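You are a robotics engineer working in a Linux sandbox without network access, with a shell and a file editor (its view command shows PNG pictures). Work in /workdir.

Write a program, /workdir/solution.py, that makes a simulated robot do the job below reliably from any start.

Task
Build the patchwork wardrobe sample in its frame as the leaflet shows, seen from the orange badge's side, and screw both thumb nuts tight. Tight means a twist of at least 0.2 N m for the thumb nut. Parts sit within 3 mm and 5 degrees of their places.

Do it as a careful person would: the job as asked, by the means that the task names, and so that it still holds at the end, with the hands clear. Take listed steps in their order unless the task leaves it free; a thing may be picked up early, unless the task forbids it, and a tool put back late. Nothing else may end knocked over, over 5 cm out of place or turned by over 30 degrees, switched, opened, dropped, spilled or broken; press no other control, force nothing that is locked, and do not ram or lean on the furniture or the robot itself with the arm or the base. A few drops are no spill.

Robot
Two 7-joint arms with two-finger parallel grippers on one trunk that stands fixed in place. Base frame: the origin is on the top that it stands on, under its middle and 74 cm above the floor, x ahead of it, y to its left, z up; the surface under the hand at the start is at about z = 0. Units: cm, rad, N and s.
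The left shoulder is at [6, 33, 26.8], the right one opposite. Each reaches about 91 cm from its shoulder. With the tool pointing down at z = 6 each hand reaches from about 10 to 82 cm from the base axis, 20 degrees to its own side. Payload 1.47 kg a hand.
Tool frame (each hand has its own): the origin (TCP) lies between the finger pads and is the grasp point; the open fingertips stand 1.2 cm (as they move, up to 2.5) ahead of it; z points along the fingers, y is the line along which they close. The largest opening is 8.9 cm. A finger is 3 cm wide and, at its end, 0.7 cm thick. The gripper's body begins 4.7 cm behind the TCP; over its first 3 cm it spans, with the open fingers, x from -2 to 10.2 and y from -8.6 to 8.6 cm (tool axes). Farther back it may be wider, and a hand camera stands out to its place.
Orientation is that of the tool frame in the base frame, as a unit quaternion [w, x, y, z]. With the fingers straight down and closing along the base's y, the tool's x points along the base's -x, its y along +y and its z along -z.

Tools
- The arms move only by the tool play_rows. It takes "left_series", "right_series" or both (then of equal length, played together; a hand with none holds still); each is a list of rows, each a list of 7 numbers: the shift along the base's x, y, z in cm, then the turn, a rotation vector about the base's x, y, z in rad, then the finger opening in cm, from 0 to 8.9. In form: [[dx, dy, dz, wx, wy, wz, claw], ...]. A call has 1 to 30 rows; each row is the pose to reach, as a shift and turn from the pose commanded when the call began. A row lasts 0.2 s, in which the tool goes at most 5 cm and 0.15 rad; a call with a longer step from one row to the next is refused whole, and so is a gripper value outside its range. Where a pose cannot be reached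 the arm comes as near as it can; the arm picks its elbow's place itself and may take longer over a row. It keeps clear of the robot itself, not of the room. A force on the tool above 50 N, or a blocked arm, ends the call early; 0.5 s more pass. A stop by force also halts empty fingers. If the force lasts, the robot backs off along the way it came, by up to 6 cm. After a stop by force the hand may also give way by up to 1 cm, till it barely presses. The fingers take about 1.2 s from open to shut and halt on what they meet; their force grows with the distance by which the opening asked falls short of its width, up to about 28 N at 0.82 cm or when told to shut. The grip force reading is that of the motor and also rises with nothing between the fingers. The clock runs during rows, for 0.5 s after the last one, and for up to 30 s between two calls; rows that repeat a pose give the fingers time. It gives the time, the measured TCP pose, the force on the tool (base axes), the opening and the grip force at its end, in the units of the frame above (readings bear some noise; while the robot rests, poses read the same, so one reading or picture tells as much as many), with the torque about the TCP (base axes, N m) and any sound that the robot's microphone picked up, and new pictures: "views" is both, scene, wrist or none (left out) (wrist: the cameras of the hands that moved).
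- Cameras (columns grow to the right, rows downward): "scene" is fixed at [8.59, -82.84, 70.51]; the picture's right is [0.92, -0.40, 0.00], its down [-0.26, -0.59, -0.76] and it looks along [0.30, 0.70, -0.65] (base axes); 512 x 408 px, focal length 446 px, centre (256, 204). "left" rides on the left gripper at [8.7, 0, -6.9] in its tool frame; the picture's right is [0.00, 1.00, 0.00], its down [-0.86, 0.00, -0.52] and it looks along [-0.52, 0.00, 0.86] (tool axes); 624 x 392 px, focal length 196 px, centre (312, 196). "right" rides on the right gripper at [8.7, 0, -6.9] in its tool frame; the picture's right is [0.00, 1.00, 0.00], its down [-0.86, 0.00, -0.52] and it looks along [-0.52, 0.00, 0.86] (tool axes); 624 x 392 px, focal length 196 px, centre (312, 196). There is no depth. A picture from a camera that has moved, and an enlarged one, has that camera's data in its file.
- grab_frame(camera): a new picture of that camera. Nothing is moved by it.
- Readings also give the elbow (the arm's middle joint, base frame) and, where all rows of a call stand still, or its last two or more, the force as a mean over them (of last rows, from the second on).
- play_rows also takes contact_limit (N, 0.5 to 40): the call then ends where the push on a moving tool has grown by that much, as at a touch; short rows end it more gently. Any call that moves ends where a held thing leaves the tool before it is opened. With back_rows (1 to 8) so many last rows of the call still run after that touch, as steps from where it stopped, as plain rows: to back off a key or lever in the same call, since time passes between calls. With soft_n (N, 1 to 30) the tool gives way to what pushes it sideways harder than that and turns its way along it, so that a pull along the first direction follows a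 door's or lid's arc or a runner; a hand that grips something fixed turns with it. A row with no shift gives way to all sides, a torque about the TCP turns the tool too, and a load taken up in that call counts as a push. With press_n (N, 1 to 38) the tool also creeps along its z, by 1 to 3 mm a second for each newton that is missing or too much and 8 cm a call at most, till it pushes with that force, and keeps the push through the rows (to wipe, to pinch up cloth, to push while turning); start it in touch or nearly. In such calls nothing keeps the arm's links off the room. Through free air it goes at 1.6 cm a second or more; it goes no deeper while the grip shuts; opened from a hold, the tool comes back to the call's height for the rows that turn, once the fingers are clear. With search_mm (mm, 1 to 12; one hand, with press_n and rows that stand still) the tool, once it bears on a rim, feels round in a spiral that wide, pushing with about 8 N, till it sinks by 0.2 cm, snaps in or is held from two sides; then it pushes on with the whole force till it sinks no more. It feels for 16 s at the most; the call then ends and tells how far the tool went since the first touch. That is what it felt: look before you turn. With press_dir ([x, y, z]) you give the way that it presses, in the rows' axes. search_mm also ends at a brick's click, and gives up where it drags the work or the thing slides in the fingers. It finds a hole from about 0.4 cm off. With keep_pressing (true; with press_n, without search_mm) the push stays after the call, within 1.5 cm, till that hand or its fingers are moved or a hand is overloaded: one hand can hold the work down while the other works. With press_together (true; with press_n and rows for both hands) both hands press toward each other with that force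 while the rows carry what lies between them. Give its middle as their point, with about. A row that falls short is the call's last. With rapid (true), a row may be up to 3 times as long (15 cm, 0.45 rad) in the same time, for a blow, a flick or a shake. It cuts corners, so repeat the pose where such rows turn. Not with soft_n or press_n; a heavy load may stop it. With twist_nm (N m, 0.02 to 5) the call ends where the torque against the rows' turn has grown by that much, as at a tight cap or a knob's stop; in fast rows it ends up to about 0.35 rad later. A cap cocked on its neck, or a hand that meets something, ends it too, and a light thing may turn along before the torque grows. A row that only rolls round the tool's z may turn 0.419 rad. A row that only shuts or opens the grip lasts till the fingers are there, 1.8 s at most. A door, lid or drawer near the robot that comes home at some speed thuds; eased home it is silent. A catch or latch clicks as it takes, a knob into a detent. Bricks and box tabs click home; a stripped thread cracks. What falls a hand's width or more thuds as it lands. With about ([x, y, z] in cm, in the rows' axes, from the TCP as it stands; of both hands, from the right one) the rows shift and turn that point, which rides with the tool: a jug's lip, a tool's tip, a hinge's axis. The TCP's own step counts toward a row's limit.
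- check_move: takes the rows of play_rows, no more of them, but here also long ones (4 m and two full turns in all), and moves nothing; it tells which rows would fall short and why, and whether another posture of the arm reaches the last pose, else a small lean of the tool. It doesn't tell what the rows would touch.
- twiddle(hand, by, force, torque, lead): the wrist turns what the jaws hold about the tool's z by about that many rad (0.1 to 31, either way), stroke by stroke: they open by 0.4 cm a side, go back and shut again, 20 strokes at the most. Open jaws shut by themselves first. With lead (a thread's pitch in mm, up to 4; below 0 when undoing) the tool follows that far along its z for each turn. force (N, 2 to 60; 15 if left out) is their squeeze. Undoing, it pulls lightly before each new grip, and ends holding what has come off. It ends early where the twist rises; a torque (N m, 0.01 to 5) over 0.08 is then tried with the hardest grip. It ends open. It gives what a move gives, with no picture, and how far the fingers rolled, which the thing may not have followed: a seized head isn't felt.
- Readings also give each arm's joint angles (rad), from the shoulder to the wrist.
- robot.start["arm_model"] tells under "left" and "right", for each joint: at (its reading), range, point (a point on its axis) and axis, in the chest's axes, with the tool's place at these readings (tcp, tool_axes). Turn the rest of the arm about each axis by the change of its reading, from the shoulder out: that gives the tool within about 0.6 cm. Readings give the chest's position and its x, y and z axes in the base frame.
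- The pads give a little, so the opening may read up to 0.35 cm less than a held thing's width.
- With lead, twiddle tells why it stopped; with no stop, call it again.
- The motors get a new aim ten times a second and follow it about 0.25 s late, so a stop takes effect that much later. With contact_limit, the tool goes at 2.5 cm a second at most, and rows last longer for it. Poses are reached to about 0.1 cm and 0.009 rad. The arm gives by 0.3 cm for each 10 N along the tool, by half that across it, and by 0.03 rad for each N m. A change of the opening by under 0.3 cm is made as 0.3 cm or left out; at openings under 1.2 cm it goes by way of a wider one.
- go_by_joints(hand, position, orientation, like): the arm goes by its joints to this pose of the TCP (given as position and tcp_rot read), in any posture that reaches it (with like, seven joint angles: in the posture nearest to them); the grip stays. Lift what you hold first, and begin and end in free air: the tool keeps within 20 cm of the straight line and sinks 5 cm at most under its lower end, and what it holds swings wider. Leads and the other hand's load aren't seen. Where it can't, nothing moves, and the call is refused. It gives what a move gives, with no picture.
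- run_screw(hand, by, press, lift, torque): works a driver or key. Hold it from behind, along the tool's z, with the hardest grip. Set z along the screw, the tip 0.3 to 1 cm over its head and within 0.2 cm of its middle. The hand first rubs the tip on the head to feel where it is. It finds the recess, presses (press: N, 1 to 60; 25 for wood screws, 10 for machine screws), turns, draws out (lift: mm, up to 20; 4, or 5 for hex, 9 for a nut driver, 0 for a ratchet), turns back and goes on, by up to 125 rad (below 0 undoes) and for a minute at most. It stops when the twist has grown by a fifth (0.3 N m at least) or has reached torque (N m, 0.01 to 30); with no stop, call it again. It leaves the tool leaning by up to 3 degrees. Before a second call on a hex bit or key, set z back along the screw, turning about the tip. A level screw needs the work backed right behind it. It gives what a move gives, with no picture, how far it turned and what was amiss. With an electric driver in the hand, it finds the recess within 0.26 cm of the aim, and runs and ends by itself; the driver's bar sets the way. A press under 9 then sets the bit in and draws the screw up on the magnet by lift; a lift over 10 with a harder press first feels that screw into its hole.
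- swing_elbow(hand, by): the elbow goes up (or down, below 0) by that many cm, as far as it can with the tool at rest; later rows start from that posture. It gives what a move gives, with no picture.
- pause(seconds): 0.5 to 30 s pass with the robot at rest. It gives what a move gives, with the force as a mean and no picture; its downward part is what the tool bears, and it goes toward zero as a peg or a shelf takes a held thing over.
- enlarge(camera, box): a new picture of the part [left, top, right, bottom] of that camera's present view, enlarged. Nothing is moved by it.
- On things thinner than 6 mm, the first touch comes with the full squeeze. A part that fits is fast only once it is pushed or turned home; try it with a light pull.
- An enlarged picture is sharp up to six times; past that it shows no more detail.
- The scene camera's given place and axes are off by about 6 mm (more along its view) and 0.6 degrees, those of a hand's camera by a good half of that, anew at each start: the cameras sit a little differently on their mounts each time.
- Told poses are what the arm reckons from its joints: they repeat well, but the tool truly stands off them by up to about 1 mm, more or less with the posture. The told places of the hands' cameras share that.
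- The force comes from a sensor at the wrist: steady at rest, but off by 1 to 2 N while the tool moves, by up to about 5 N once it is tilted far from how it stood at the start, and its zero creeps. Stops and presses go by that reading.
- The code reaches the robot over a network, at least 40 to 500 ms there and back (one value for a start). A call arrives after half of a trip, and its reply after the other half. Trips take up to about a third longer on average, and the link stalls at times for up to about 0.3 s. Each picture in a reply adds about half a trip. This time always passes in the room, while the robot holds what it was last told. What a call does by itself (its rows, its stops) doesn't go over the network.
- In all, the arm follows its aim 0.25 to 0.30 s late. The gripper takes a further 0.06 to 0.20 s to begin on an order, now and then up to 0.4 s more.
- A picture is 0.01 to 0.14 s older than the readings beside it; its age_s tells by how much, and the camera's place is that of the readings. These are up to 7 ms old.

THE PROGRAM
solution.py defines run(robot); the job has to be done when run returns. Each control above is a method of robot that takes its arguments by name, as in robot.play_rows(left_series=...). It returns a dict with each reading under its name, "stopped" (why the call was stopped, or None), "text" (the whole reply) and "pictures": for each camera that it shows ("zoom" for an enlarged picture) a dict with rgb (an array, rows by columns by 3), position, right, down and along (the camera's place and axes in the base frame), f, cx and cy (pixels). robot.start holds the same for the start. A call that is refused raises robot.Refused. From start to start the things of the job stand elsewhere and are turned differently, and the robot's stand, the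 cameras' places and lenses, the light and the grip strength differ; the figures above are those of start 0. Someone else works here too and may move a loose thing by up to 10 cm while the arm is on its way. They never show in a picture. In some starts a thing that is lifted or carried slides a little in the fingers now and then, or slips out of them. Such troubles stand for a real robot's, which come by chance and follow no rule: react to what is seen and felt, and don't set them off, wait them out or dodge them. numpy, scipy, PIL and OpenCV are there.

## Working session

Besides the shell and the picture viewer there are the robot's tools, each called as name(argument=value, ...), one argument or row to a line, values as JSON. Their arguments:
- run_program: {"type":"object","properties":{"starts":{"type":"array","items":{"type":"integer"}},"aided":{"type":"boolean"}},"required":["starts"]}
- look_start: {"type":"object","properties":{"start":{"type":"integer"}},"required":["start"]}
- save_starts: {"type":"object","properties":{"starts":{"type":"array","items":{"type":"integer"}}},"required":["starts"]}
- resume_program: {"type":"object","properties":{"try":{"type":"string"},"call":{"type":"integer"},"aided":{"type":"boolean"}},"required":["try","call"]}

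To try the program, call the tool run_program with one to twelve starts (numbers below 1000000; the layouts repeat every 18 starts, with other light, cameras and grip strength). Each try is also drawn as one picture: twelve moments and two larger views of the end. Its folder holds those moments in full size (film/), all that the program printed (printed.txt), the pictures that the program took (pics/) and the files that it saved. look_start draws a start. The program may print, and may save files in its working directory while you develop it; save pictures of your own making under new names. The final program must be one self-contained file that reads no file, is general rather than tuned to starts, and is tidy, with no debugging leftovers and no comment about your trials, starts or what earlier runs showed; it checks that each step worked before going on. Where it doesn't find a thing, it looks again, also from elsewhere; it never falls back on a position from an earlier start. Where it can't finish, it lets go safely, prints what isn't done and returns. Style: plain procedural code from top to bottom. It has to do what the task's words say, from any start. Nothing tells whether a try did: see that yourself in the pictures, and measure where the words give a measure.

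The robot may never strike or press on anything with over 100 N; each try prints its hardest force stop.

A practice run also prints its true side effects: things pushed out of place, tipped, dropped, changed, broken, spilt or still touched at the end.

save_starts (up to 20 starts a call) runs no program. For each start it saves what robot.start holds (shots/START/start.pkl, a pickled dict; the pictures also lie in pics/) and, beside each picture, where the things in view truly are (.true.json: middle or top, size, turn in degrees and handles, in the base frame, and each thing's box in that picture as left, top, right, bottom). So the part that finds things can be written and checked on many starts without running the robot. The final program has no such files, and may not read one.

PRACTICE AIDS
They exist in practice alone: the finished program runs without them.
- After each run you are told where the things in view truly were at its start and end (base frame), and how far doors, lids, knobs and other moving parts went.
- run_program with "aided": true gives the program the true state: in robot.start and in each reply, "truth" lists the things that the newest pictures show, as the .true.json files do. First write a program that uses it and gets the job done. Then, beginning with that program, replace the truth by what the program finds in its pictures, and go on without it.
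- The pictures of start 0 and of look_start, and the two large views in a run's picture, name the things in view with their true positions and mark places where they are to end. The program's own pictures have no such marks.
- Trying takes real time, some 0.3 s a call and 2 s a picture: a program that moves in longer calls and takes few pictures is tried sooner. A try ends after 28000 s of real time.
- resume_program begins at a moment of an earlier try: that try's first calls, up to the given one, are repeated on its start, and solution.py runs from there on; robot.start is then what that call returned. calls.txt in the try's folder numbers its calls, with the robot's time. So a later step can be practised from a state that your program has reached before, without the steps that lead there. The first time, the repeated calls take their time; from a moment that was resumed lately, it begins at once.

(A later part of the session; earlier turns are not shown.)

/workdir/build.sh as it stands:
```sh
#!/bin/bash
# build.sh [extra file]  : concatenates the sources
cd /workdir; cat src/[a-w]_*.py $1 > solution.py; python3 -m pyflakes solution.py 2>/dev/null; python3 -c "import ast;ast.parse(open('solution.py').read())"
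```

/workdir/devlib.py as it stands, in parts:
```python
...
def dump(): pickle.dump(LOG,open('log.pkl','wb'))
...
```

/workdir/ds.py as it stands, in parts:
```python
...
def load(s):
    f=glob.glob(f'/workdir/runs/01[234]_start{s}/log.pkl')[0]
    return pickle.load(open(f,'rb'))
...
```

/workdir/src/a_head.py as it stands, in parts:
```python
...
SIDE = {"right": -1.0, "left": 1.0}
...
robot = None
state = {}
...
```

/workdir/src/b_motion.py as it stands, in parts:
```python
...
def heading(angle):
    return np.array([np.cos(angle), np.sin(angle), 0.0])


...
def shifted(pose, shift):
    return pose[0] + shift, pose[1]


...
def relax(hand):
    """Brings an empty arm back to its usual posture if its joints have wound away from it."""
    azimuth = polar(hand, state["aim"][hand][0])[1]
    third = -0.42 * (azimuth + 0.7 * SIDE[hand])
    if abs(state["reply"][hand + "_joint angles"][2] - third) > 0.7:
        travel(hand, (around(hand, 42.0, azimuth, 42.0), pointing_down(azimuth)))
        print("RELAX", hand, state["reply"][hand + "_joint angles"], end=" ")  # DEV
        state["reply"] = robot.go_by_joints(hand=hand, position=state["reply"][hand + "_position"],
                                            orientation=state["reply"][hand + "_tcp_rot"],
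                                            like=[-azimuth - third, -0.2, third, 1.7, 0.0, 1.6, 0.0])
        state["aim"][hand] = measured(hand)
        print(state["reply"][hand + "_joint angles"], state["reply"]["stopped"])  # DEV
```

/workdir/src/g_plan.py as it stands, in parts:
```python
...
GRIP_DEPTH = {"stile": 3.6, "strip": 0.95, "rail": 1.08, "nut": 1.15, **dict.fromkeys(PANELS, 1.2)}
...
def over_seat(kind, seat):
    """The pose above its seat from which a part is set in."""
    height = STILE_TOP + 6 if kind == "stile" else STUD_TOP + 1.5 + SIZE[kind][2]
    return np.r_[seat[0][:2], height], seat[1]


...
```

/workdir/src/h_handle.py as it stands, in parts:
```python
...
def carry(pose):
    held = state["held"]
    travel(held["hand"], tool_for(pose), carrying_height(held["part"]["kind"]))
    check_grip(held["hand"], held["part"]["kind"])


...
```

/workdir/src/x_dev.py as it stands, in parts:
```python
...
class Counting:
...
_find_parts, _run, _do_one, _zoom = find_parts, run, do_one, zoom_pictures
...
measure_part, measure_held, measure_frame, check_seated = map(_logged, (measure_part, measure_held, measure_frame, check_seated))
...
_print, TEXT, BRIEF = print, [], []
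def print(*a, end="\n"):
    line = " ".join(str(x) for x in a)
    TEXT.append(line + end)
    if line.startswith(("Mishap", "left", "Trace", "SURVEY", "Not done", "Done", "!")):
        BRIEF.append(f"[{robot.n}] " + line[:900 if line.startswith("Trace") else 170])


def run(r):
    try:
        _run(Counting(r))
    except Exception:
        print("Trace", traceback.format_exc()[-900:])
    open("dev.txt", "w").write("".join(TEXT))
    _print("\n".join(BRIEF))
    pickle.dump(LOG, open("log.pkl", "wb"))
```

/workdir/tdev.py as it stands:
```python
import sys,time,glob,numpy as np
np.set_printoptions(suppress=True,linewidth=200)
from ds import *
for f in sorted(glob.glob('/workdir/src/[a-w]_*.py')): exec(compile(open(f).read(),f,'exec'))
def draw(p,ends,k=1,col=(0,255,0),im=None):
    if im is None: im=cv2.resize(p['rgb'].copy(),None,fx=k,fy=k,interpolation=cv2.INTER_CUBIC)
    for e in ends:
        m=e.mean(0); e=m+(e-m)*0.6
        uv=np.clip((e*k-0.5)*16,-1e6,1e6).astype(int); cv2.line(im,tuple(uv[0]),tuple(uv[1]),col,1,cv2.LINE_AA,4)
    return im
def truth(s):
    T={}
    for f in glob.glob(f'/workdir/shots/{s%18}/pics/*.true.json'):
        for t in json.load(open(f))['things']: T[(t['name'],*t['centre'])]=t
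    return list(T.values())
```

run_program(
  starts=[36,37,38,41],
)

```text
start 36: the program ran to its end; ended at 562 s after 340 calls; force stops 0; side effects: none; picture: runs/019_start36/film.png
truly, at the start (base frame, cm): grooved stile middle [47.1, 47.2, 10.6], turned -84.0 degrees; grooved stile middle [33.2, -39.6, 10.6], turned -83.0 degrees; tall panel middle [43.2, 31.4, 4.0], turned -97.0 degrees; trim strip middle [26.2, 18.0, 0.6], turned -80.0 degrees; medium panel middle [30.3, -26.0, 2.8], turned -90.0 degrees; trim strip middle [23.0, -11.3, 0.6], turned -88.0 degrees; low panel middle [44.3, -31.1, 1.4], turned -100.0 degrees; medium panel middle [38.4, 32.0, 2.8], turned -97.0 degrees; trim strip middle [18.5, -15.2, 0.6], turned -93.0 degrees; tall panel middle [39.9, -26.0, 4.0], turned -90.0 degrees; trim strip middle [54.4, 18.9, 0.6], turned 4.0 degrees; low panel middle [9.9, 17.1, 1.4], turned 75.0 degrees; medium panel middle [33.7, 32.6, 2.8], turned -97.0 degrees; trim strip middle [23.4, 1.3, 0.6], turned 127.0 degrees; low panel middle [23.2, 52.0, 1.4], turned -175.0 degrees; trim strip middle [7.9, -18.9, 0.6], turned 112.0 degrees
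truly, at the end (base frame, cm): grooved stile middle [40.5, 9.9, 11.6], turned -90.0 degrees; grooved stile middle [44.7, -1.2, 3.9], turned -87.0 degrees; tall panel middle [43.2, 31.4, 4.0], turned -97.0 degrees; trim strip middle [26.2, 18.0, 0.6], turned -80.0 degrees; medium panel middle [30.3, -26.0, 2.8], turned -90.0 degrees; trim strip middle [23.0, -11.3, 0.6], turned -88.0 degrees; low panel middle [44.3, -31.1, 1.4], turned -100.0 degrees; medium panel middle [38.4, 32.0, 2.8], turned -97.0 degrees; trim strip middle [18.5, -15.2, 0.6], turned -93.0 degrees; tall panel middle [39.9, -26.0, 4.0], turned -90.0 degrees; trim strip middle [54.4, 18.9, 0.6], turned 4.0 degrees; low panel middle [9.9, 17.1, 1.4], turned 75.0 degrees; medium panel middle [33.7, 32.6, 2.8], turned -97.0 degrees; trim strip middle [23.4, 1.3, 0.6], turned 127.0 degrees; low panel middle [23.2, 52.0, 1.4], turned -175.0 degrees; trim strip middle [7.9, -18.9, 0.6], turned 112.0 degrees
[97] SURVEY missing [] [('nut', 0.31), ('stile', 0.28), ('stile', 0.27)]
[150] Mishap: the top of an upright is not seen where it belongs
[208] SURVEY missing [('stile', 'metal')] [('nut', 0.35), ('low', 0.35), ('nut', 0.34)]
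[210] Mishap: no part for the next step was found in reach
[270] SURVEY missing [('stile', 'metal'), ('low', 'dark')] [('tall', 0.39), ('nut', 0.34), ('nut', 0.33)]
[272] Mishap: no part for the next step was found in reach
[332] SURVEY missing [('stile', 'metal')] [('nut', 0.36), ('nut', 0.35), ('tall', 0.33)]
[336] Mishap: no part for the next step was found in reach
[340] left [('stile', 'metal', -1), ('tall', 'dark', 1), ('medium', 'red', 0), ('medium', 'white', -1), ('strip', 'brass', 1), ('strip', 'brass', 0), ('strip', 'brass', -1), ('

start 37: the program ran to its end; ended at 820 s after 487 calls; force stops 0; side effects: pd medium brown is still touched; picture: runs/019_start37/film.png
truly, at the start (base frame, cm): grooved stile middle [42.0, 41.2, 10.6], turned -85.0 degrees; grooved stile middle [23.4, -45.0, 10.6], turned -89.0 degrees; tall panel middle [33.8, 26.3, 4.0], turned -98.0 degrees; trim strip middle [12.0, -9.7, 0.6], turned 88.0 degrees; medium panel middle [21.2, -34.1, 2.8], turned -96.0 degrees; trim strip middle [8.8, 20.9, 0.6], turned -103.0 degrees; low panel middle [36.1, -42.2, 1.4], turned 89.0 degrees; medium panel middle [29.1, 27.0, 2.8], turned -98.0 degrees; trim strip middle [0.7, -16.5, 0.6], turned 7.0 degrees; tall panel middle [30.8, -35.1, 4.0], turned -96.0 degrees; trim strip middle [12.9, 4.5, 0.6], turned 114.0 degrees; low panel middle [18.7, 17.6, 1.4], turned 170.0 degrees; medium panel middle [24.3, 27.6, 2.8], turned -98.0 degrees; trim strip middle [21.3, -16.5, 0.6], turned 64.0 degrees; low panel middle [25.9, 53.5, 1.4], turned 43.0 degrees; trim strip middle [46.3, -9.1, 0.6], turned 67.0 degrees
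truly, at the end (base frame, cm): grooved stile middle [35.5, 5.0, 11.6], turned -90.0 degrees; grooved stile middle [35.5, -6.9, 11.6], turned -90.0 degrees; tall panel middle [35.5, 11.0, 7.4], turned 90.0 degrees; trim strip middle [12.0, -9.7, 0.6], turned 88.0 degrees; medium panel middle [4.8, -72.4, 32.5], turned 88.0 degrees; trim strip middle [8.8, 20.9, 0.6], turned -103.0 degrees; low panel middle [36.1, -42.2, 1.4], turned 89.0 degrees; medium panel middle [35.6, -1.0, 6.2], turned -90.0 degrees; trim strip middle [0.7, -16.5, 0.6], turned 7.0 degrees; tall panel middle [35.6, -1.0, 13.0], turned -90.0 degrees; low panel middle [18.7, 17.6, 1.4], turned 170.0 degrees; medium panel middle [35.6, -13.0, 6.2], turned -90.0 degrees; trim strip middle [35.6, -12.9, 9.0], turned 90.0 degrees; low panel middle [45.9, 16.1, 0.5], turned 67.0 degrees; trim strip middle [35.6, 11.0, 11.4], turned -90.0 degrees; tall panel middle [26.0, -34.6, 4.0], turned -96.0 degrees
[97] SURVEY missing [] [('tall', 0.35), ('stile', 0.31), ('stile', 0.3)]
[301] Mishap: the left hand did not get to [ 33. -12.  29.]: stopped in row 26 (left hand): the held thing left the tool; the commanded pose is now the measured one
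[363] SURVEY missing [] [('nut', 0.38), ('nut', 0.35), ('low', 0.27)]
[370] Mishap: the low is not where it was seen
[430] SURVEY missing [] [('nut', 0.39), ('nut', 0.36), ('low', 0.25)]
[480] Mishap: the right hand did not get to [17.  9. 14.]: the arm fell short
[483] Mishap: the right hand did not get to [17.  9. 14.]: the arm fell short
[487] left [('medium', 'brown', 1), ('low', 'brown', -1), ('strip', 'brass', 1), ('strip', 'brass', 0), ('strip', 'brass', -1), ('low', 'white', 1), ('low', 'dark', 0), ('tall'

start 38: the program ran to its end; ended at 1424 s after 625 calls; force stops 0; side effects: none; picture: runs/019_start38/film.png
truly, at the start (base frame, cm): grooved stile middle [35.9, 15.5, 10.6], turned -98.0 degrees; grooved stile middle [37.2, -69.6, 10.6], turned -85.0 degrees; tall panel middle [44.7, 4.5, 4.0], turned -90.0 degrees; trim strip middle [54.0, -3.3, 0.6], turned 50.0 degrees; medium panel middle [30.4, -57.5, 2.8], turned -97.0 degrees; trim strip middle [17.7, -30.5, 0.6], turned 173.0 degrees; low panel middle [11.8, -67.7, 1.4], turned -128.0 degrees; medium panel middle [39.9, 4.6, 2.8], turned -90.0 degrees; trim strip middle [45.9, -48.9, 0.6], turned -173.0 degrees; tall panel middle [39.9, -58.6, 4.0], turned -97.0 degrees; trim strip middle [25.4, -21.1, 0.6], turned 120.0 degrees; low panel middle [49.4, 8.9, 1.4], turned 98.0 degrees; medium panel middle [35.1, 4.6, 2.8], turned -90.0 degrees; trim strip middle [8.2, -18.6, 0.6], turned -153.0 degrees; low panel middle [17.4, -8.6, 1.4], turned 42.0 degrees; trim strip middle [9.8, -42.8, 0.6], turned 20.0 degrees
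truly, at the end (base frame, cm): grooved stile middle [40.5, -20.1, 11.6], turned -90.0 degrees; grooved stile middle [40.5, -32.0, 11.6], turned -90.0 degrees; tall panel middle [40.5, -14.1, 7.4], turned 90.0 degrees; trim strip middle [40.5, -26.0, 9.0], turned 90.0 degrees; medium panel middle [40.5, -14.0, 14.2], turned 90.0 degrees; trim strip middle [40.6, -26.0, 17.0], turned 90.0 degrees; low panel middle [40.5, -14.1, 19.0], turned -90.0 degrees; medium panel middle [40.6, -26.0, 6.2], turned -90.0 degrees; trim strip middle [40.6, -38.0, 9.0], turned -90.0 degrees; tall panel middle [40.5, -26.0, 13.0], turned -90.0 degrees; trim strip middle [40.5, -14.0, 11.4], turned 90.0 degrees; low panel middle [40.6, -26.0, 19.0], turned 90.0 degrees; medium panel middle [40.5, -38.0, 6.2], turned -90.0 degrees; trim strip middle [40.6, -38.0, 13.0], turned -90.0 degrees; low panel middle [40.6, -38.0, 11.0], turned 90.0 degrees; trim strip middle [40.5, -14.1, 17.0], turned 90.0 degrees
[98] SURVEY missing [] [('nut', 0.35), ('stile', 0.32), ('stile', 0.28)]
[625] left []

start 41: the program ran to its end; ended at 1741 s after 798 calls; force stops 0; side effects: none; picture: runs/019_start41/film.png
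truly, at the start (base frame, cm): grooved stile middle [50.1, 27.6, 10.6], turned -124.0 degrees; grooved stile middle [33.8, -61.9, 10.6], turned -86.0 degrees; tall panel middle [48.7, 16.3, 4.0], turned -85.0 degrees; trim strip middle [14.8, -3.0, 0.6], turned 164.0 degrees; medium panel middle [34.5, -49.0, 2.8], turned -92.0 degrees; trim strip middle [16.4, -16.1, 0.6], turned -147.0 degrees; low panel middle [17.0, -28.4, 1.4], turned -93.0 degrees; medium panel middle [43.9, 15.9, 2.8], turned -85.0 degrees; trim strip middle [24.8, -31.1, 0.6], turned -99.0 degrees; tall panel middle [44.1, -49.4, 4.0], turned -92.0 degrees; trim strip middle [21.4, 3.3, 0.6], turned 161.0 degrees; low panel middle [60.1, -8.4, 1.4], turned -71.0 degrees; medium panel middle [39.1, 15.5, 2.8], turned -85.0 degrees; trim strip middle [26.9, -18.3, 0.6], turned -91.0 degrees; trim strip middle [52.4, -29.9, 0.6], turned -108.0 degrees; tall panel middle [39.3, -49.2, 4.0], turned -92.0 degrees
truly, at the end (base frame, cm): grooved stile middle [40.5, -10.0, 11.6], turned -90.0 degrees; grooved stile middle [40.5, -22.0, 11.6], turned -90.0 degrees; tall panel middle [40.5, -4.0, 7.4], turned -90.0 degrees; trim strip middle [40.6, -4.1, 11.4], turned 90.0 degrees; medium panel middle [40.6, -4.0, 14.2], turned 90.0 degrees; trim strip middle [40.6, -16.0, 9.0], turned -90.0 degrees; low panel middle [40.6, -4.1, 19.0], turned 90.0 degrees; medium panel middle [40.5, -16.0, 6.2], turned -90.0 degrees; trim strip middle [40.6, -4.1, 17.0], turned 90.0 degrees; tall panel middle [40.5, -16.0, 13.0], turned -90.0 degrees; trim strip middle [40.5, -27.9, 9.0], turned 90.0 degrees; low panel middle [40.6, -16.1, 19.0], turned -90.0 degrees; medium panel middle [40.5, -28.0, 6.2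], turned 90.0 degrees; trim strip middle [40.5, -28.0, 13.0], turned 90.0 degrees; low panel middle [40.5, -28.0, 11.0], turned -90.0 degrees; trim strip middle [40.6, -16.0, 17.0], turned -90.0 degrees
[94] SURVEY missing [] [('nut', 0.37), ('stile', 0.33), ('stile', 0.28)]
[155] Mishap: the tall stuck on its way down
[222] SURVEY missing [] [('medium', 0.4), ('nut', 0.37), ('nut', 0.34)]
[541] Mishap: the left hand did not get to [ 17. -25.  13.]: the arm fell short
[602] SURVEY missing [] [('low', 0.62), ('nut', 0.38), ('nut', 0.34)]
[676] Mishap: the nut is not in the fingers
[738] SURVEY missing [] [('nut', 0.36), ('nut', 0.34)]
[798] left []
```

```bash
cd /workdir; head -22 runs/019_start36/dev.txt | cut -c1-220; echo; grep -n -B12 -A3 "Mishap" runs/019_start37/dev.txt | cut -c1-420 | head -70
```

```text
CAL left [ 0.368 -0.189 -0.024 -0.003  0.006 -0.003 40.674  4.021 -0.   ] 0.96
RELAX right [-0.836, -0.199, -0.658, 1.649, -0.119, 1.649, 0.11] [-0.908, -0.188, -0.6, 1.651, -0.103, 1.648, 0.096] None
CAL right [ 0.035 -0.18  -0.378 -0.002 -0.004  0.001 40.478  4.089  0.001] 0.96
SURVEY missing [] [('nut', 0.31), ('stile', 0.28), ('stile', 0.27)]
call 97 RELAX right [-1.138, 0.276, 2.248, 1.649, -0.213, 1.663, 0.188] [0.03, -0.216, 0.754, 1.646, 0.15, 1.656, -0.133] None
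PLAN ('stile', 'metal', 1) left [47.2 47.3 19.4] 0.7 False 176.8
PART stile [-0.02 -0.11  0.01  0.01] [1.   0.41] stand
  down 0.02 [0.04 0.06] [0.2, -0.2, -0.4] None
HELD stile [ 0.023 -0.077 -0.033 -0.002  0.008  0.002] [1.]
FRAME [ 0.02 -0.  ] 0.6
  feel [0. 0. 0.] 0.03 [0.1, 0.1, 0.0]
FRAME [-0.07 -0.06] 1.0
call 119 RELAX right [-1.049, -0.18, -0.482, 1.66, -0.08, 1.639, 0.073] [-0.958, -0.19, -0.557, 1.66, -0.098, 1.641, 0.087] None
PLAN ('stile', 'metal', -1) right [ 33.2 -39.4  19.4] 0.8 False 224.8
PART stile [-0.14 -0.16  0.    0.03] [0.97 0.26] stand
  down -0.02 [0.03 0.01] [-0.2, -0.2, 0.4] None
HELD stile [ 0.419  0.026  0.59  -0.003  0.014 -0.001] [0.47 0.63 0.43 0.35 0.5  0.38 0.31 0.2 ]
FRAME [-0.    0.02] 0.61
  feel [0. 0. 0.] 2.08 [-0.1, 0.0, 0.4]
HELD stile [-0.126 -0.034 -0.093 -0.008  0.265 -0.002] [0.7  0.5  0.61 0.6  0.65 0.4  0.75 0.3 ]
FRAME [0.04 0.02] 0.57
  feel [0. 0. 0.] -0.31 [-0.1, 0.5, -0.2]

83-SHORT [46.3  11.82 33.09] [0.159, -0.086, 0.309, 1.836, 0.028, 1.388, 1.78] time: 554.8
84-left_position: [46.3, 11.82, 33.09]
85-left_tcp_rot: [0.0, 0.79, 0.613, 0.0]
86-left_wrist_force: [0.3, -0.1, 0.5]
87-left_torque: [0.01, 0.04, 0.0]
88-left_finger_gap: 0.0
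89-left_grasp_force: 15.9
90-left_joint angles: [0.159, -0.086, 0.309, 1.836, 0.028, 1.388, 1.78]
91-left_elbow: [8.2, 31.0, 56.39]
92-right_position: [4.76, -74.93, 38.03]
93-right_tcp_rot: [0.0, -0.695, 0.719, -0.001]
94-right_wrist_force: [0.
95:Mishap: the left hand did not get to [ 33. -12.  29.]: stopped in row 26 (left hand): the held thing left the tool; the commanded pose is now the measured one
96-RELAX right [-0.932, -0.19, -0.578, 1.655, -0.101, 1.646, 0.094] [-0.932, -0.19, -0.578, 1.655, -0.101, 1.644, 0.096] None
97-SURVEY missing [] [('nut', 0.38), ('nut', 0.35), ('low', 0.27)]
98-call 363 RELAX right [-1.208, -0.162, -0.344, 1.651, -0.054, 1.644, 0.045] [-0.916, -0.187, -0.592, 1.651, -0.105, 1.648, 0.091] None
99-PLAN ('low', 'brown', -1) right [27.8 27.1  3.4] 1.3 False 631.4
100-PART low [ 0.23  0.29 -0.    0.03] [0.44 0.44] rack
101:Mishap: the low is not where it was seen
102-RELAX right [0.618, -0.18, 0.529, 1.653, 0.091, 1.646, -0.084] [0.173, -0.262, 0.874, 1.649, 0.202, 1.662, -0.182] None
103-SURVEY missing [] [('nut', 0.39), ('nut', 0.36), ('low', 0.25)]
104-call 430 RELAX right [-1.307, -0.159, -0.258, 1.653, -0.038, 1.641, 0.035] [-0.979, -0.182, -0.539, 1.653, -0.091, 1.644, 0.082] None
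--
118-SHORT [17.    9.   16.69] [0.607, 0.545, 0.941, 1.717, -0.426, 1.649, 0.11] time: 801.2
119-left_position: [4.77, 74.97, 37.98]
120-left_tcp_rot: [-0.001, 0.697, 0.718, 0.001]
121-left_wrist_force: [-0.1, 0.1, 0.3]
122-left_torque: [0.0, -0.02, 0.0]
123-left_finger_gap: 2.4
124-left_grasp_force: 0.1
125-left_joint angles: [-0.679, -0.279, -0.773, 1.803, -0.194, 1.539, 0.175]
126-left_elbow: [0.19, 33.0, 55.98]
127-right_position: [17.0, 9.0, 16.69]
128-right_tcp_rot: [0.184, 0.683, 0.683, -0.181]
129-right_wrist_fo
130:Mishap: the right hand did not get to [17.  9. 14.]: the arm fell short
131-SHORT [17.01  9.03 16.87] [0.595, 0.56, 0.962, 1.705, -0.435, 1.665, 0.115] time: 807.7
132-left_position: [4.78, 74.97, 37.98]
133-left_tcp_rot: [-0.001, 0.697, 0.718, 0.001]
134-left_wrist_force: [0.0, -0.1, 0.3]
135-left_torque: [0.03, 0.0, 0.0]
136-left_finger_gap: 2.4
137-left_grasp_force: 0.1
138-left_joint angles: [-0.679, -0.279, -0.773, 1.803, -0.194, 1.539, 0.175]
139-left_elbow: [0.19, 33.0, 55.98]
140-right_position: [17.01, 9.03, 16.87]
141-right_tcp_rot: [0.183, 0.682, 0.684, -0.184]
142-right_wrist_f
143:Mishap: the right hand did not get to [17.  9. 14.]: the arm fell short
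144-left [('medium', 'brown', 1), ('low', 'brown', -1), ('strip', 'brass', 1), ('strip', 'brass', 0), ('strip', 'brass', -1), ('low', 'white', 1), ('low', 'dark', 0), ('tall', 'red', -1), ('rail', 'metal', 0), ('nut', 'black', 1), ('nut', 'black', -1)]
```

View /workdir/runs/019_start36/film.png

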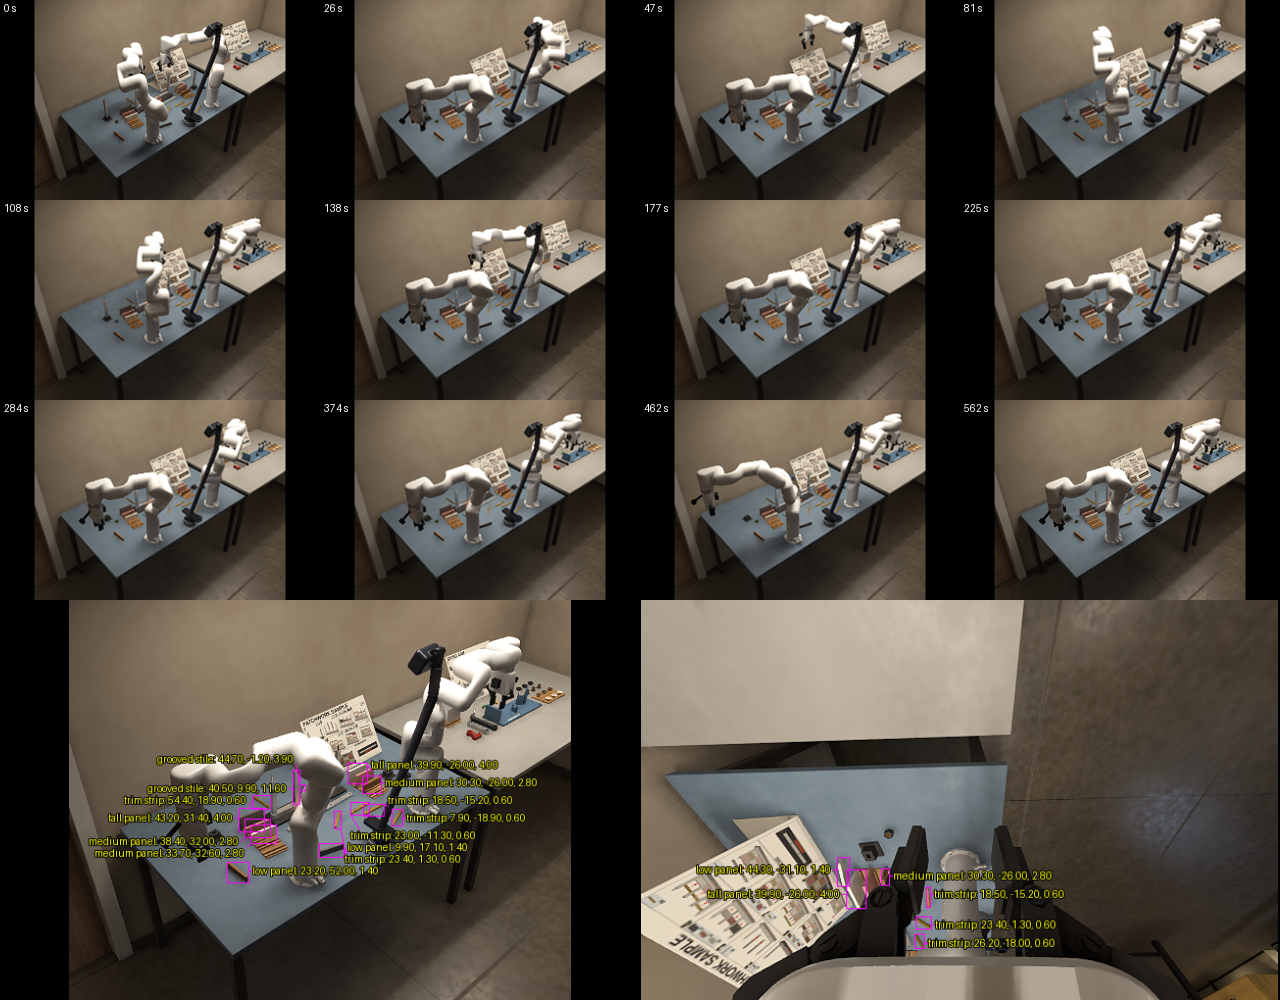

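```bash
cd /workdir; python refit.py 019_start36 held; python - <<'E'
import pickle
L=pickle.load(open('/workdir/runs/019_start36/log.pkl','rb'))
print([(e['call'],e['tag']) for e in L])
E
```

```text
_start36 109 HELD stile [ 0.023 -0.077 -0.033 -0.002  0.008  0.002] [1.]
_start36 131 HELD stile [ 0.419  0.026  0.59  -0.003  0.014 -0.001] [0.47 0.63 0.43 0.35 0.5  0.38 0.31 0.2 ]
_start36 140 HELD stile [-0.126 -0.034 -0.093 -0.008  0.265 -0.002] [0.7  0.5  0.61 0.6  0.65 0.4  0.75 0.3 ]
[(97, 'find_parts'), (97, 'step'), (102, 'measure_part'), (109, 'measure_held'), (111, 'measure_frame'), (118, 'measure_frame'), (119, 'step'), (124, 'measure_part'), (131, 'measure_held'), (133, 'measure_frame'), (140, 'measure_held'), (142, 'measure_frame'), (149, 'measure_frame'), (208, 'find_parts'), (208, 'step'), (270, 'find_parts'), (270, 'step'), (332, 'find_parts'), (332, 'step')]
```

```bash
cd /workdir; python refit.py 019_start36 held 109 131 140
```

```text
_start36 109 HELD stile [ 0.023 -0.077 -0.033 -0.002  0.008  0.002] [1.]
_start36 131 HELD stile [ 0.419  0.026  0.59  -0.003  0.014 -0.001] [0.47 0.63 0.43 0.35 0.5  0.38 0.31 0.2 ]
_start36 140 HELD stile [-0.126 -0.034 -0.093 -0.008  0.265 -0.002] [0.7  0.5  0.61 0.6  0.65 0.4  0.75 0.3 ]
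```

View /tmp/a.png

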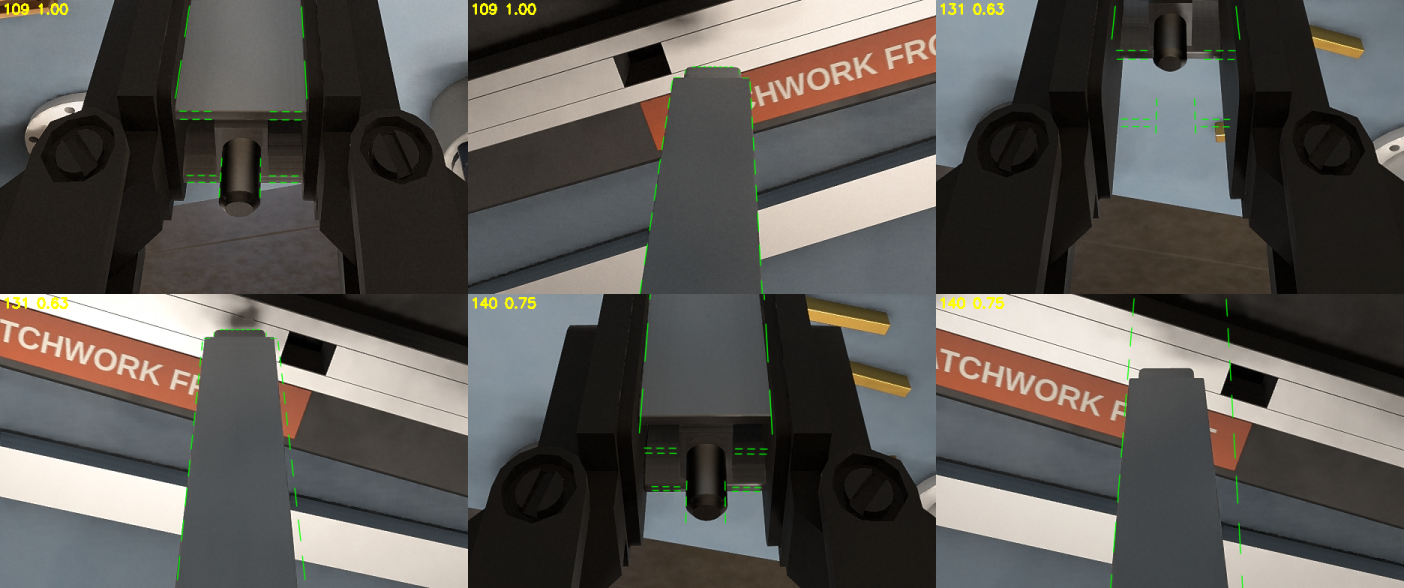

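```bash
cd /workdir; grep -v -E "^(left|right)_|RELAX" runs/019_start41/dev.txt | grep -B8 -A1 "Mishap" | cut -c1-250; grep -A12 "PLAN ('nut" runs/019_start41/dev.txt | cut -c1-200 | tail -32; grep -A14 "PLAN ('low', 'brown" runs/019_start37/dev.txt | head -6|cut -c1-200; grep HELD runs/019_start3[78]/dev.txt runs/019_start41/dev.txt | awk '{print}' | grep -v -E "\[(1\.|0\.9[0-9]?)\]$" | cut -c1-150
```

```text
FRAME [ 0.   -0.04] 1.0
PLAN ('tall', 'dark', 1) left [48.8 16.3  7.4] 1.1 False 229.4
PART tall [0.02 0.07 0.03 0.02] [0.81 0.98] rack
  down -0.05 [0.04 0.01] [-0.1, 0.1, -0.4] None
HELD tall [ 0.212 -0.104 -0.135 -0.006  0.034  0.004] [0.74 0.74 0.71 0.7  0.77 0.58 0.48 0.65]
FRAME [ 0.05 -0.04] 1.0
  dip [-0.4, -2.6, 0.5] None
  level [-0.3, -7.9, 8.8] the arm fell short
Mishap: the tall stuck on its way down
HELD tall [ 0.065  0.079 -0.013  0.006  0.002 -0.002] [0.95]
--
FRAME [0.05 0.01] 1.0
  dip [-0.4, 0.0, -0.3] None
  level [0.1, 0.2, -0.2] None
  down -0.1 [0.04 0.02] [-0.4, 0.0, 2.6] None
SEATED 0.2 1.0
call 527 PLAN ('low', 'white', 1) left [ 17.  -28.5   2.8] 1.9 True 1016.1
SHORT [ 17.24 -24.98  23.09] [1.25, 0.417, 0.166, 1.487, -0.073, 1.244, 2.62] time: 1032.6
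left hand out of reach, approached as far as the arm can: row 22 (row 22: the arm would meet
Mishap: the left hand did not get to [ 17. -25.  13.]: the arm fell short
SURVEY missing [] [('low', 0.62), ('nut', 0.38), ('nut', 0.34)]
--
  down 0.03 [ 0.03 -0.01] [0.0, 0.1, 0.2] None
HELD rail [-0.014 -0.087  0.009  0.    -0.007  0.   ] [1.]
FRAME [ 0.05 -0.05] 1.0
  feel [0. 0. 0.] 0.02 [-0.2, 0.2, -2.4]
SEATED 0.25 1.0
call 669 PLAN ('nut', 'black', 1) left [30.8 37.   1.6] 1.4 False 1242.4
PART nut [-0.03  0.1   0.01 -0.  ] [1.] table
  down 0.04 [ 0.02 -0.01] [-0.9, -0.1, 0.3] None
Mishap: the nut is not in the fingers
SURVEY missing [] [('nut', 0.36), ('nut', 0.34)]
  down 0.04 [ 0.02 -0.01] [-0.9, -0.1, 0.3] None
Mishap: the nut is not in the fingers
RELAX right [-0.934, -0.188, -0.576, 1.653, -0.099, 1.644, 0.089] [-0.935, -0.188, -0.576, 1.653, -0.099, 1.644, 0.089] None
SURVEY missing [] [('nut', 0.36), ('nut', 0.34)]
call 738 RELAX right [-1.295, -0.161, -0.271, 1.655, -0.038, 1.641, 0.04] [-0.983, -0.183, -0.536, 1.653, -0.091, 1.646, 0.084] None
PLAN ('nut', 'black', -1) right [ 23.8 -47.2   1.6] 1.9 False 1337.3
PART nut [-0.05 -0.01  0.01 -0.  ] [1.] table
  down 0.02 [ 0.01 -0.02] [-0.4, -0.1, 0.0] None
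HELD nut [ 0.088 -0.034 -0.297  0.     0.004  0.   ] [1.]
FRAME [-0.07  0.01] 1.0
  feel [0. 0. 0.] 0.03 [-0.2, 0.2, 0.7]
  twiddle None [ 40.49 -33.9   24.98] , 0.0, 0.0], [0.0, 1.0, 0.0], [0.0, 0.0, 1.0]]
fingers rolled: 19.548
strokes: 7
  twiddle None [ 40.47 -33.87  24.71] , 0.0, 0.0], [0.0, 1.0, 0.0], [0.0, 0.0, 1.0]]
fingers rolled: 15.708
strokes: 6
  twiddle the twist at the wrist rose to the torque asked for [ 40.49 -33.87  24.53] d: 2.531
--
call 763 PLAN ('nut', 'black', 1) left [36.5 38.5  1.6] 2.0 False 1527.7
PART nut [-0.03 -0.14  0.01 -0.  ] [1.] table
  down 0.02 [ 0.   -0.03] [-1.1, 0.2, 0.2] None
HELD nut [-0.052 -0.126 -0.111 -0.     0.012  0.   ] [1.]
FRAME [-0.06  0.01] 0.92
  feel [0. 0. 0.] 0.73 [-0.4, -0.9, -0.8]
HELD nut [ 0.026 -0.015  0.004 -0.     0.013  0.   ] [1.]
FRAME [-0.06  0.01] 0.92
  feel [0. 0. 0.] 0.13 [-0.5, -0.9, 0.7]
  twiddle None [40.45  1.86 25.11] , 0.0, 0.0], [0.0, 1.0, 0.0], [0.0, 0.0, 1.0]]
fingers rolled: 18.326
strokes: 7
  twiddle None [40.5   1.89 24.88] , 0.0, 0.0], [0.0, 1.0, 0.0], [0.0, 0.0, 1.0]]
PLAN ('low', 'brown', -1) left [26.  53.4  2.8] 1.3 False 532.1
PART low [-0.08  0.04  0.03  0.02] [1.   0.84] table
  down 0.02 [-0.02  0.  ] [0.0, -0.1, 0.6] None
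SHORT [46.3  11.82 33.09] [0.159, -0.086, 0.309, 1.836, 0.028, 1.388, 1.78] time: 554.8
left_position: [46.3, 11.82, 33.09]
left_tcp_rot: [0.0, 0.79, 0.613, 0.0]
runs/019_start37/dev.txt:HELD tall [ 0.222 -0.108  0.263  0.004  0.031  0.001] [0.89]
runs/019_start38/dev.txt:HELD tall [ 0.154  0.016 -0.008 -0.006  0.008 -0.   ] [0.89]
runs/019_start38/dev.txt:HELD strip [ 0.208 -0.011 -0.063 -0.001 -0.068  0.001] [0.81 0.67 0.63 0.63 0.65 0.65 0.77 0.63]
runs/019_start38/dev.txt:HELD strip [-0.207 -0.106 -0.266 -0.003  0.223 -0.003] [0.49 0.49 0.6  0.62 0.58 0.38 0.79 0.33]
runs/019_start38/dev.txt:HELD strip [-0.516 -0.008  0.413  0.001  0.179 -0.001] [0.84 0.84 0.79 0.67 0.84 0.67 0.79 0.65]
runs/019_start41/dev.txt:HELD tall [ 0.212 -0.104 -0.135 -0.006  0.034  0.004] [0.74 0.74 0.71 0.7  0.77 0.58 0.48 0.65]
runs/019_start41/dev.txt:HELD tall [ 0.018  0.066 -0.083 -0.007  0.008 -0.001] [0.86]
```

```bash
cd /workdir; python refit.py 019_start38 held | grep -E "0\.[0-8][0-9]?[] ]" | grep -E "strip|tall" | grep -v "\[1\.\]" | grep -v "\[0\.9" | cut -c1-140; python refit.py 019_start41 held | grep tall| cut -c1-140;  python refit.py 019_start37 held | grep tall| cut -c1-140; grep "out of reach" runs/019_start*/dev.txt | cut -c1-300; grep -B3 -A3 "0.223 -0.003\|0.179 -0.001" runs/019_start38/dev.txt | cut -c1-140
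```

```text
_start38 150 HELD tall [ 0.154  0.016 -0.008 -0.006  0.008 -0.   ] [0.89]
_start38 258 HELD strip [ 0.208 -0.011 -0.063 -0.001 -0.068  0.001] [0.81 0.67 0.63 0.63 0.65 0.65 0.77 0.63]
_start38 365 HELD strip [-0.207 -0.106 -0.266 -0.003  0.223 -0.003] [0.49 0.49 0.6  0.62 0.58 0.38 0.79 0.33]
_start38 411 HELD strip [-0.516 -0.008  0.413  0.001  0.179 -0.001] [0.84 0.84 0.79 0.67 0.84 0.67 0.79 0.65]
_start41 150 HELD tall [ 0.212 -0.104 -0.135 -0.006  0.034  0.004] [0.74 0.74 0.71 0.7  0.77 0.58 0.48 0.65]
_start41 158 HELD tall [ 0.065  0.079 -0.013  0.006  0.002 -0.002] [0.95]
_start41 235 HELD tall [ 0.018  0.066 -0.083 -0.007  0.008 -0.001] [0.86]
_start41 388 HELD tall [ 0.025 -0.093 -0.211 -0.012 -0.017 -0.   ] [0.98]
_start41 496 HELD tall [-0.042 -0.075  0.067 -0.011 -0.007  0.001] [0.96]
_start37 153 HELD tall [ 0.222 -0.108  0.263  0.004  0.031  0.001] [0.89]
_start37 442 HELD tall [ 0.02  -0.005  0.061  0.003 -0.007 -0.003] [0.96]
runs/019_start41/dev.txt:left hand out of reach, approached as far as the arm can: row 22 (row 22: the arm would meet
call 344 PLAN ('strip', 'brass', 1) left [ 17.8 -30.6   1.2] 1.8 True 616.1
PART strip [-0.2   0.12 -0.04  0.02] [1.] table
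  down -0.08 [0.01 0.04] [0.2, -0.9, -0.5] None
HELD strip [-0.207 -0.106 -0.266 -0.003  0.223 -0.003] [0.49 0.49 0.6  0.62 0.58 0.38 0.79 0.33]
  down 0.52 [0.04 0.02] [-0.6, -0.6, 0.5] stopped in row 6 (left hand): the force on the tool changed by as much
call 370 RELAX right [-0.824, -0.206, -0.663, 1.656, -0.127, 1.644, 0.11] [-0.908, -0.194, -0.595, 1.658, -0.11, 1.641, 0.094] None
PLAN ('strip', 'brass', 0) right [14.  -0.1  1.2] 1.0 False 665.2
--
call 395 PLAN ('strip', 'brass', 1) right [ 10.  -42.8   1.2] 2.7 True 712.5
PART strip [-0.2  -0.08 -0.07 -0.01] [0.84] table
  down 0.02 [-0.01  0.01] [0.0, -0.2, 0.0] None
HELD strip [-0.516 -0.008  0.413  0.001  0.179 -0.001] [0.84 0.84 0.79 0.67 0.84 0.67 0.79 0.65]
  down -0.24 [ 0.03 -0.07] [0.2, -0.2, 2.0] None
call 416 PLAN ('strip', 'brass', 1) left [14.  -0.1  1.2] 1.4 False 760.4
PART strip [-0.07 -0.02 -0.09 -0.01] [1.] table
```

```bash
cd /workdir; python refit.py 019_start38 held 258 365 411 >/dev/null; cp /tmp/a.png /tmp/b.png; python refit.py 019_start41 held 150 235 158 >/dev/null; python -c "
import cv2,numpy as np
cv2.imwrite('/tmp/a.png',np.vstack([cv2.imread('/tmp/b.png'),cv2.imread('/tmp/a.png')]))"
```

```text
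(no output)
```

View /tmp/a.png

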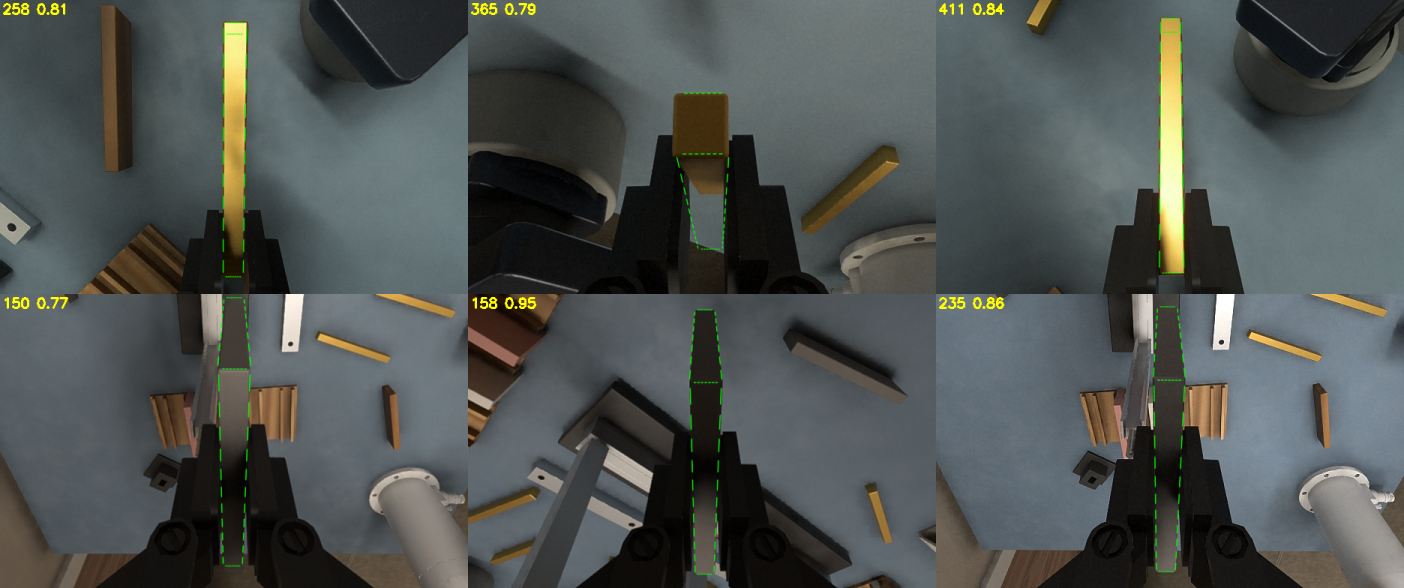

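```bash
cd /workdir
python - <<'E'
def sub(f,a,b):
    s=open(f).read(); assert s.count(a)>=1,(f,a); open(f,'w').write(s.replace(a,b,1))
sub('/workdir/src/b_motion.py','third = -0.42 * (azimuth + 0.7 * SIDE[hand])','third = -0.42 * (SIDE[hand] * azimuth + 0.7)')
sub('/workdir/src/b_motion.py','like=[-azimuth - third,','like=[-SIDE[hand] * azimuth - third,')
sub('/workdir/src/x_dev.py','''def run(r):
    try:
        _run(Counting(r))
''','''_get_ready = get_ready
HOOK = []


def get_ready():
    if robot.start["time"] < 1:
        return _get_ready()
    saved = pickle.load(open("/workdir/resume.pkl", "rb"))
    state.update(saved["state"])
    robot.n = saved["call"]
    for hook in HOOK:
        hook()


def run(r):
    try:
        _run(Counting(r))
    except SystemExit:
        pass
''')
E
cat > mkresume.py <<'E'
import pickle,sys,glob
d=glob.glob(f'/workdir/runs/{sys.argv[1]}*')[0]
L=[e for e in pickle.load(open(d+'/log.pkl','rb')) if e['tag']=='step']
if len(sys.argv)<3: print([e['call'] for e in L])
else:
    e=[e for e in L if e['call']==int(sys.argv[2])][0]; pickle.dump(e,open('/workdir/resume.pkl','wb')); print(e['state']['done'])
E
python mkresume.py 019_start37
```

```text
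[97, 118, 142, 165, 190, 210, 236, 264, 289, 363, 430, 453]
```

```bash
cd /workdir; python mkresume.py 019_start37 289; cat > /tmp/e.py <<'E'

GRIP_DEPTH["low"] = 2.55
_set_bar = set_bar
def set_bar(plan):
    hand, seat, (kind, _, bay) = plan["hand"], plan["seat"], plan["step"]
    carry(shifted(over_seat(kind, seat), -2.5 * heading(state["frame"][hand][1])))
    measure_held()
    print("!", TEXT[-1])
    raise SystemExit
_survey = survey
def survey(*a): raise SystemExit
E
cat src/x_dev.py /tmp/e.py > /tmp/x.py; ./build.sh /tmp/x.py; sed -n 289,302p runs/019_start37/calls.txt
```

```text
[('stile', 'metal', 1), ('stile', 'metal', -1), ('tall', 'dark', 1), ('medium', 'white', -1), ('medium', 'red', 0), ('strip', 'brass', 0), ('strip', 'brass', 1), ('strip', 'brass', -1)]
289 528.1 s enlarge
290 529.6 s play_rows
291 530.5 s go_by_joints
292 532.1 s play_rows
293 532.2 s check_move
294 538.8 s play_rows
295 541.1 s play_rows
296 541.2 s enlarge
297 542.8 s play_rows
298 545.6 s play_rows
299 547.0 s play_rows
300 549.1 s play_rows
301 554.8 s play_rows
302 555.6 s play_rows
```

resume_program(
  try="019_start37",
  call=289,
)

```text
start 37: the program ran to its end; ended at 555 s after 13 calls; force stops 0; side effects: none; picture: runs/020_start37/film.png
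truly, at the start (base frame, cm): grooved stile middle [42.0, 41.2, 10.6], turned -85.0 degrees; grooved stile middle [23.4, -45.0, 10.6], turned -89.0 degrees; tall panel middle [33.8, 26.3, 4.0], turned -98.0 degrees; trim strip middle [12.0, -9.7, 0.6], turned 88.0 degrees; medium panel middle [21.2, -34.1, 2.8], turned -96.0 degrees; trim strip middle [8.8, 20.9, 0.6], turned -103.0 degrees; low panel middle [36.1, -42.2, 1.4], turned 89.0 degrees; medium panel middle [29.1, 27.0, 2.8], turned -98.0 degrees; trim strip middle [0.7, -16.5, 0.6], turned 7.0 degrees; tall panel middle [30.8, -35.1, 4.0], turned -96.0 degrees; trim strip middle [12.9, 4.5, 0.6], turned 114.0 degrees; low panel middle [18.7, 17.6, 1.4], turned 170.0 degrees; medium panel middle [24.3, 27.6, 2.8], turned -98.0 degrees; trim strip middle [21.3, -16.5, 0.6], turned 64.0 degrees; low panel middle [25.9, 53.5, 1.4], turned 43.0 degrees; trim strip middle [46.3, -9.1, 0.6], turned 67.0 degrees
truly, at the end (base frame, cm): grooved stile middle [35.5, 5.0, 11.6], turned -90.0 degrees; grooved stile middle [35.5, -6.9, 11.6], turned -90.0 degrees; tall panel middle [35.5, 11.0, 7.4], turned 90.0 degrees; trim strip middle [12.0, -9.7, 0.6], turned 88.0 degrees; medium panel middle [21.2, -34.1, 2.8], turned -96.0 degrees; trim strip middle [8.8, 20.9, 0.6], turned -103.0 degrees; low panel middle [36.1, -42.2, 1.4], turned 89.0 degrees; medium panel middle [35.6, -1.0, 6.2], turned -90.0 degrees; trim strip middle [0.7, -16.5, 0.6], turned 7.0 degrees; tall panel middle [30.8, -35.1, 4.0], turned -96.0 degrees; trim strip middle [35.6, -1.0, 9.0], turned 90.0 degrees; low panel middle [18.7, 17.6, 1.4], turned 170.0 degrees; medium panel middle [35.6, -13.0, 6.2], turned -90.0 degrees;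 trim strip middle [35.6, -12.9, 9.0], turned 90.0 degrees; low panel middle [45.1, 14.8, 0.5], turned 80.0 degrees; trim strip middle [35.6, 10.9, 11.4], turned -90.0 degrees
[298] Mishap: the left hand did not get to [ 33. -12.  27.]: stopped in row 26 (left hand): the held thing left the tool; the commanded pose is now the measured one
```

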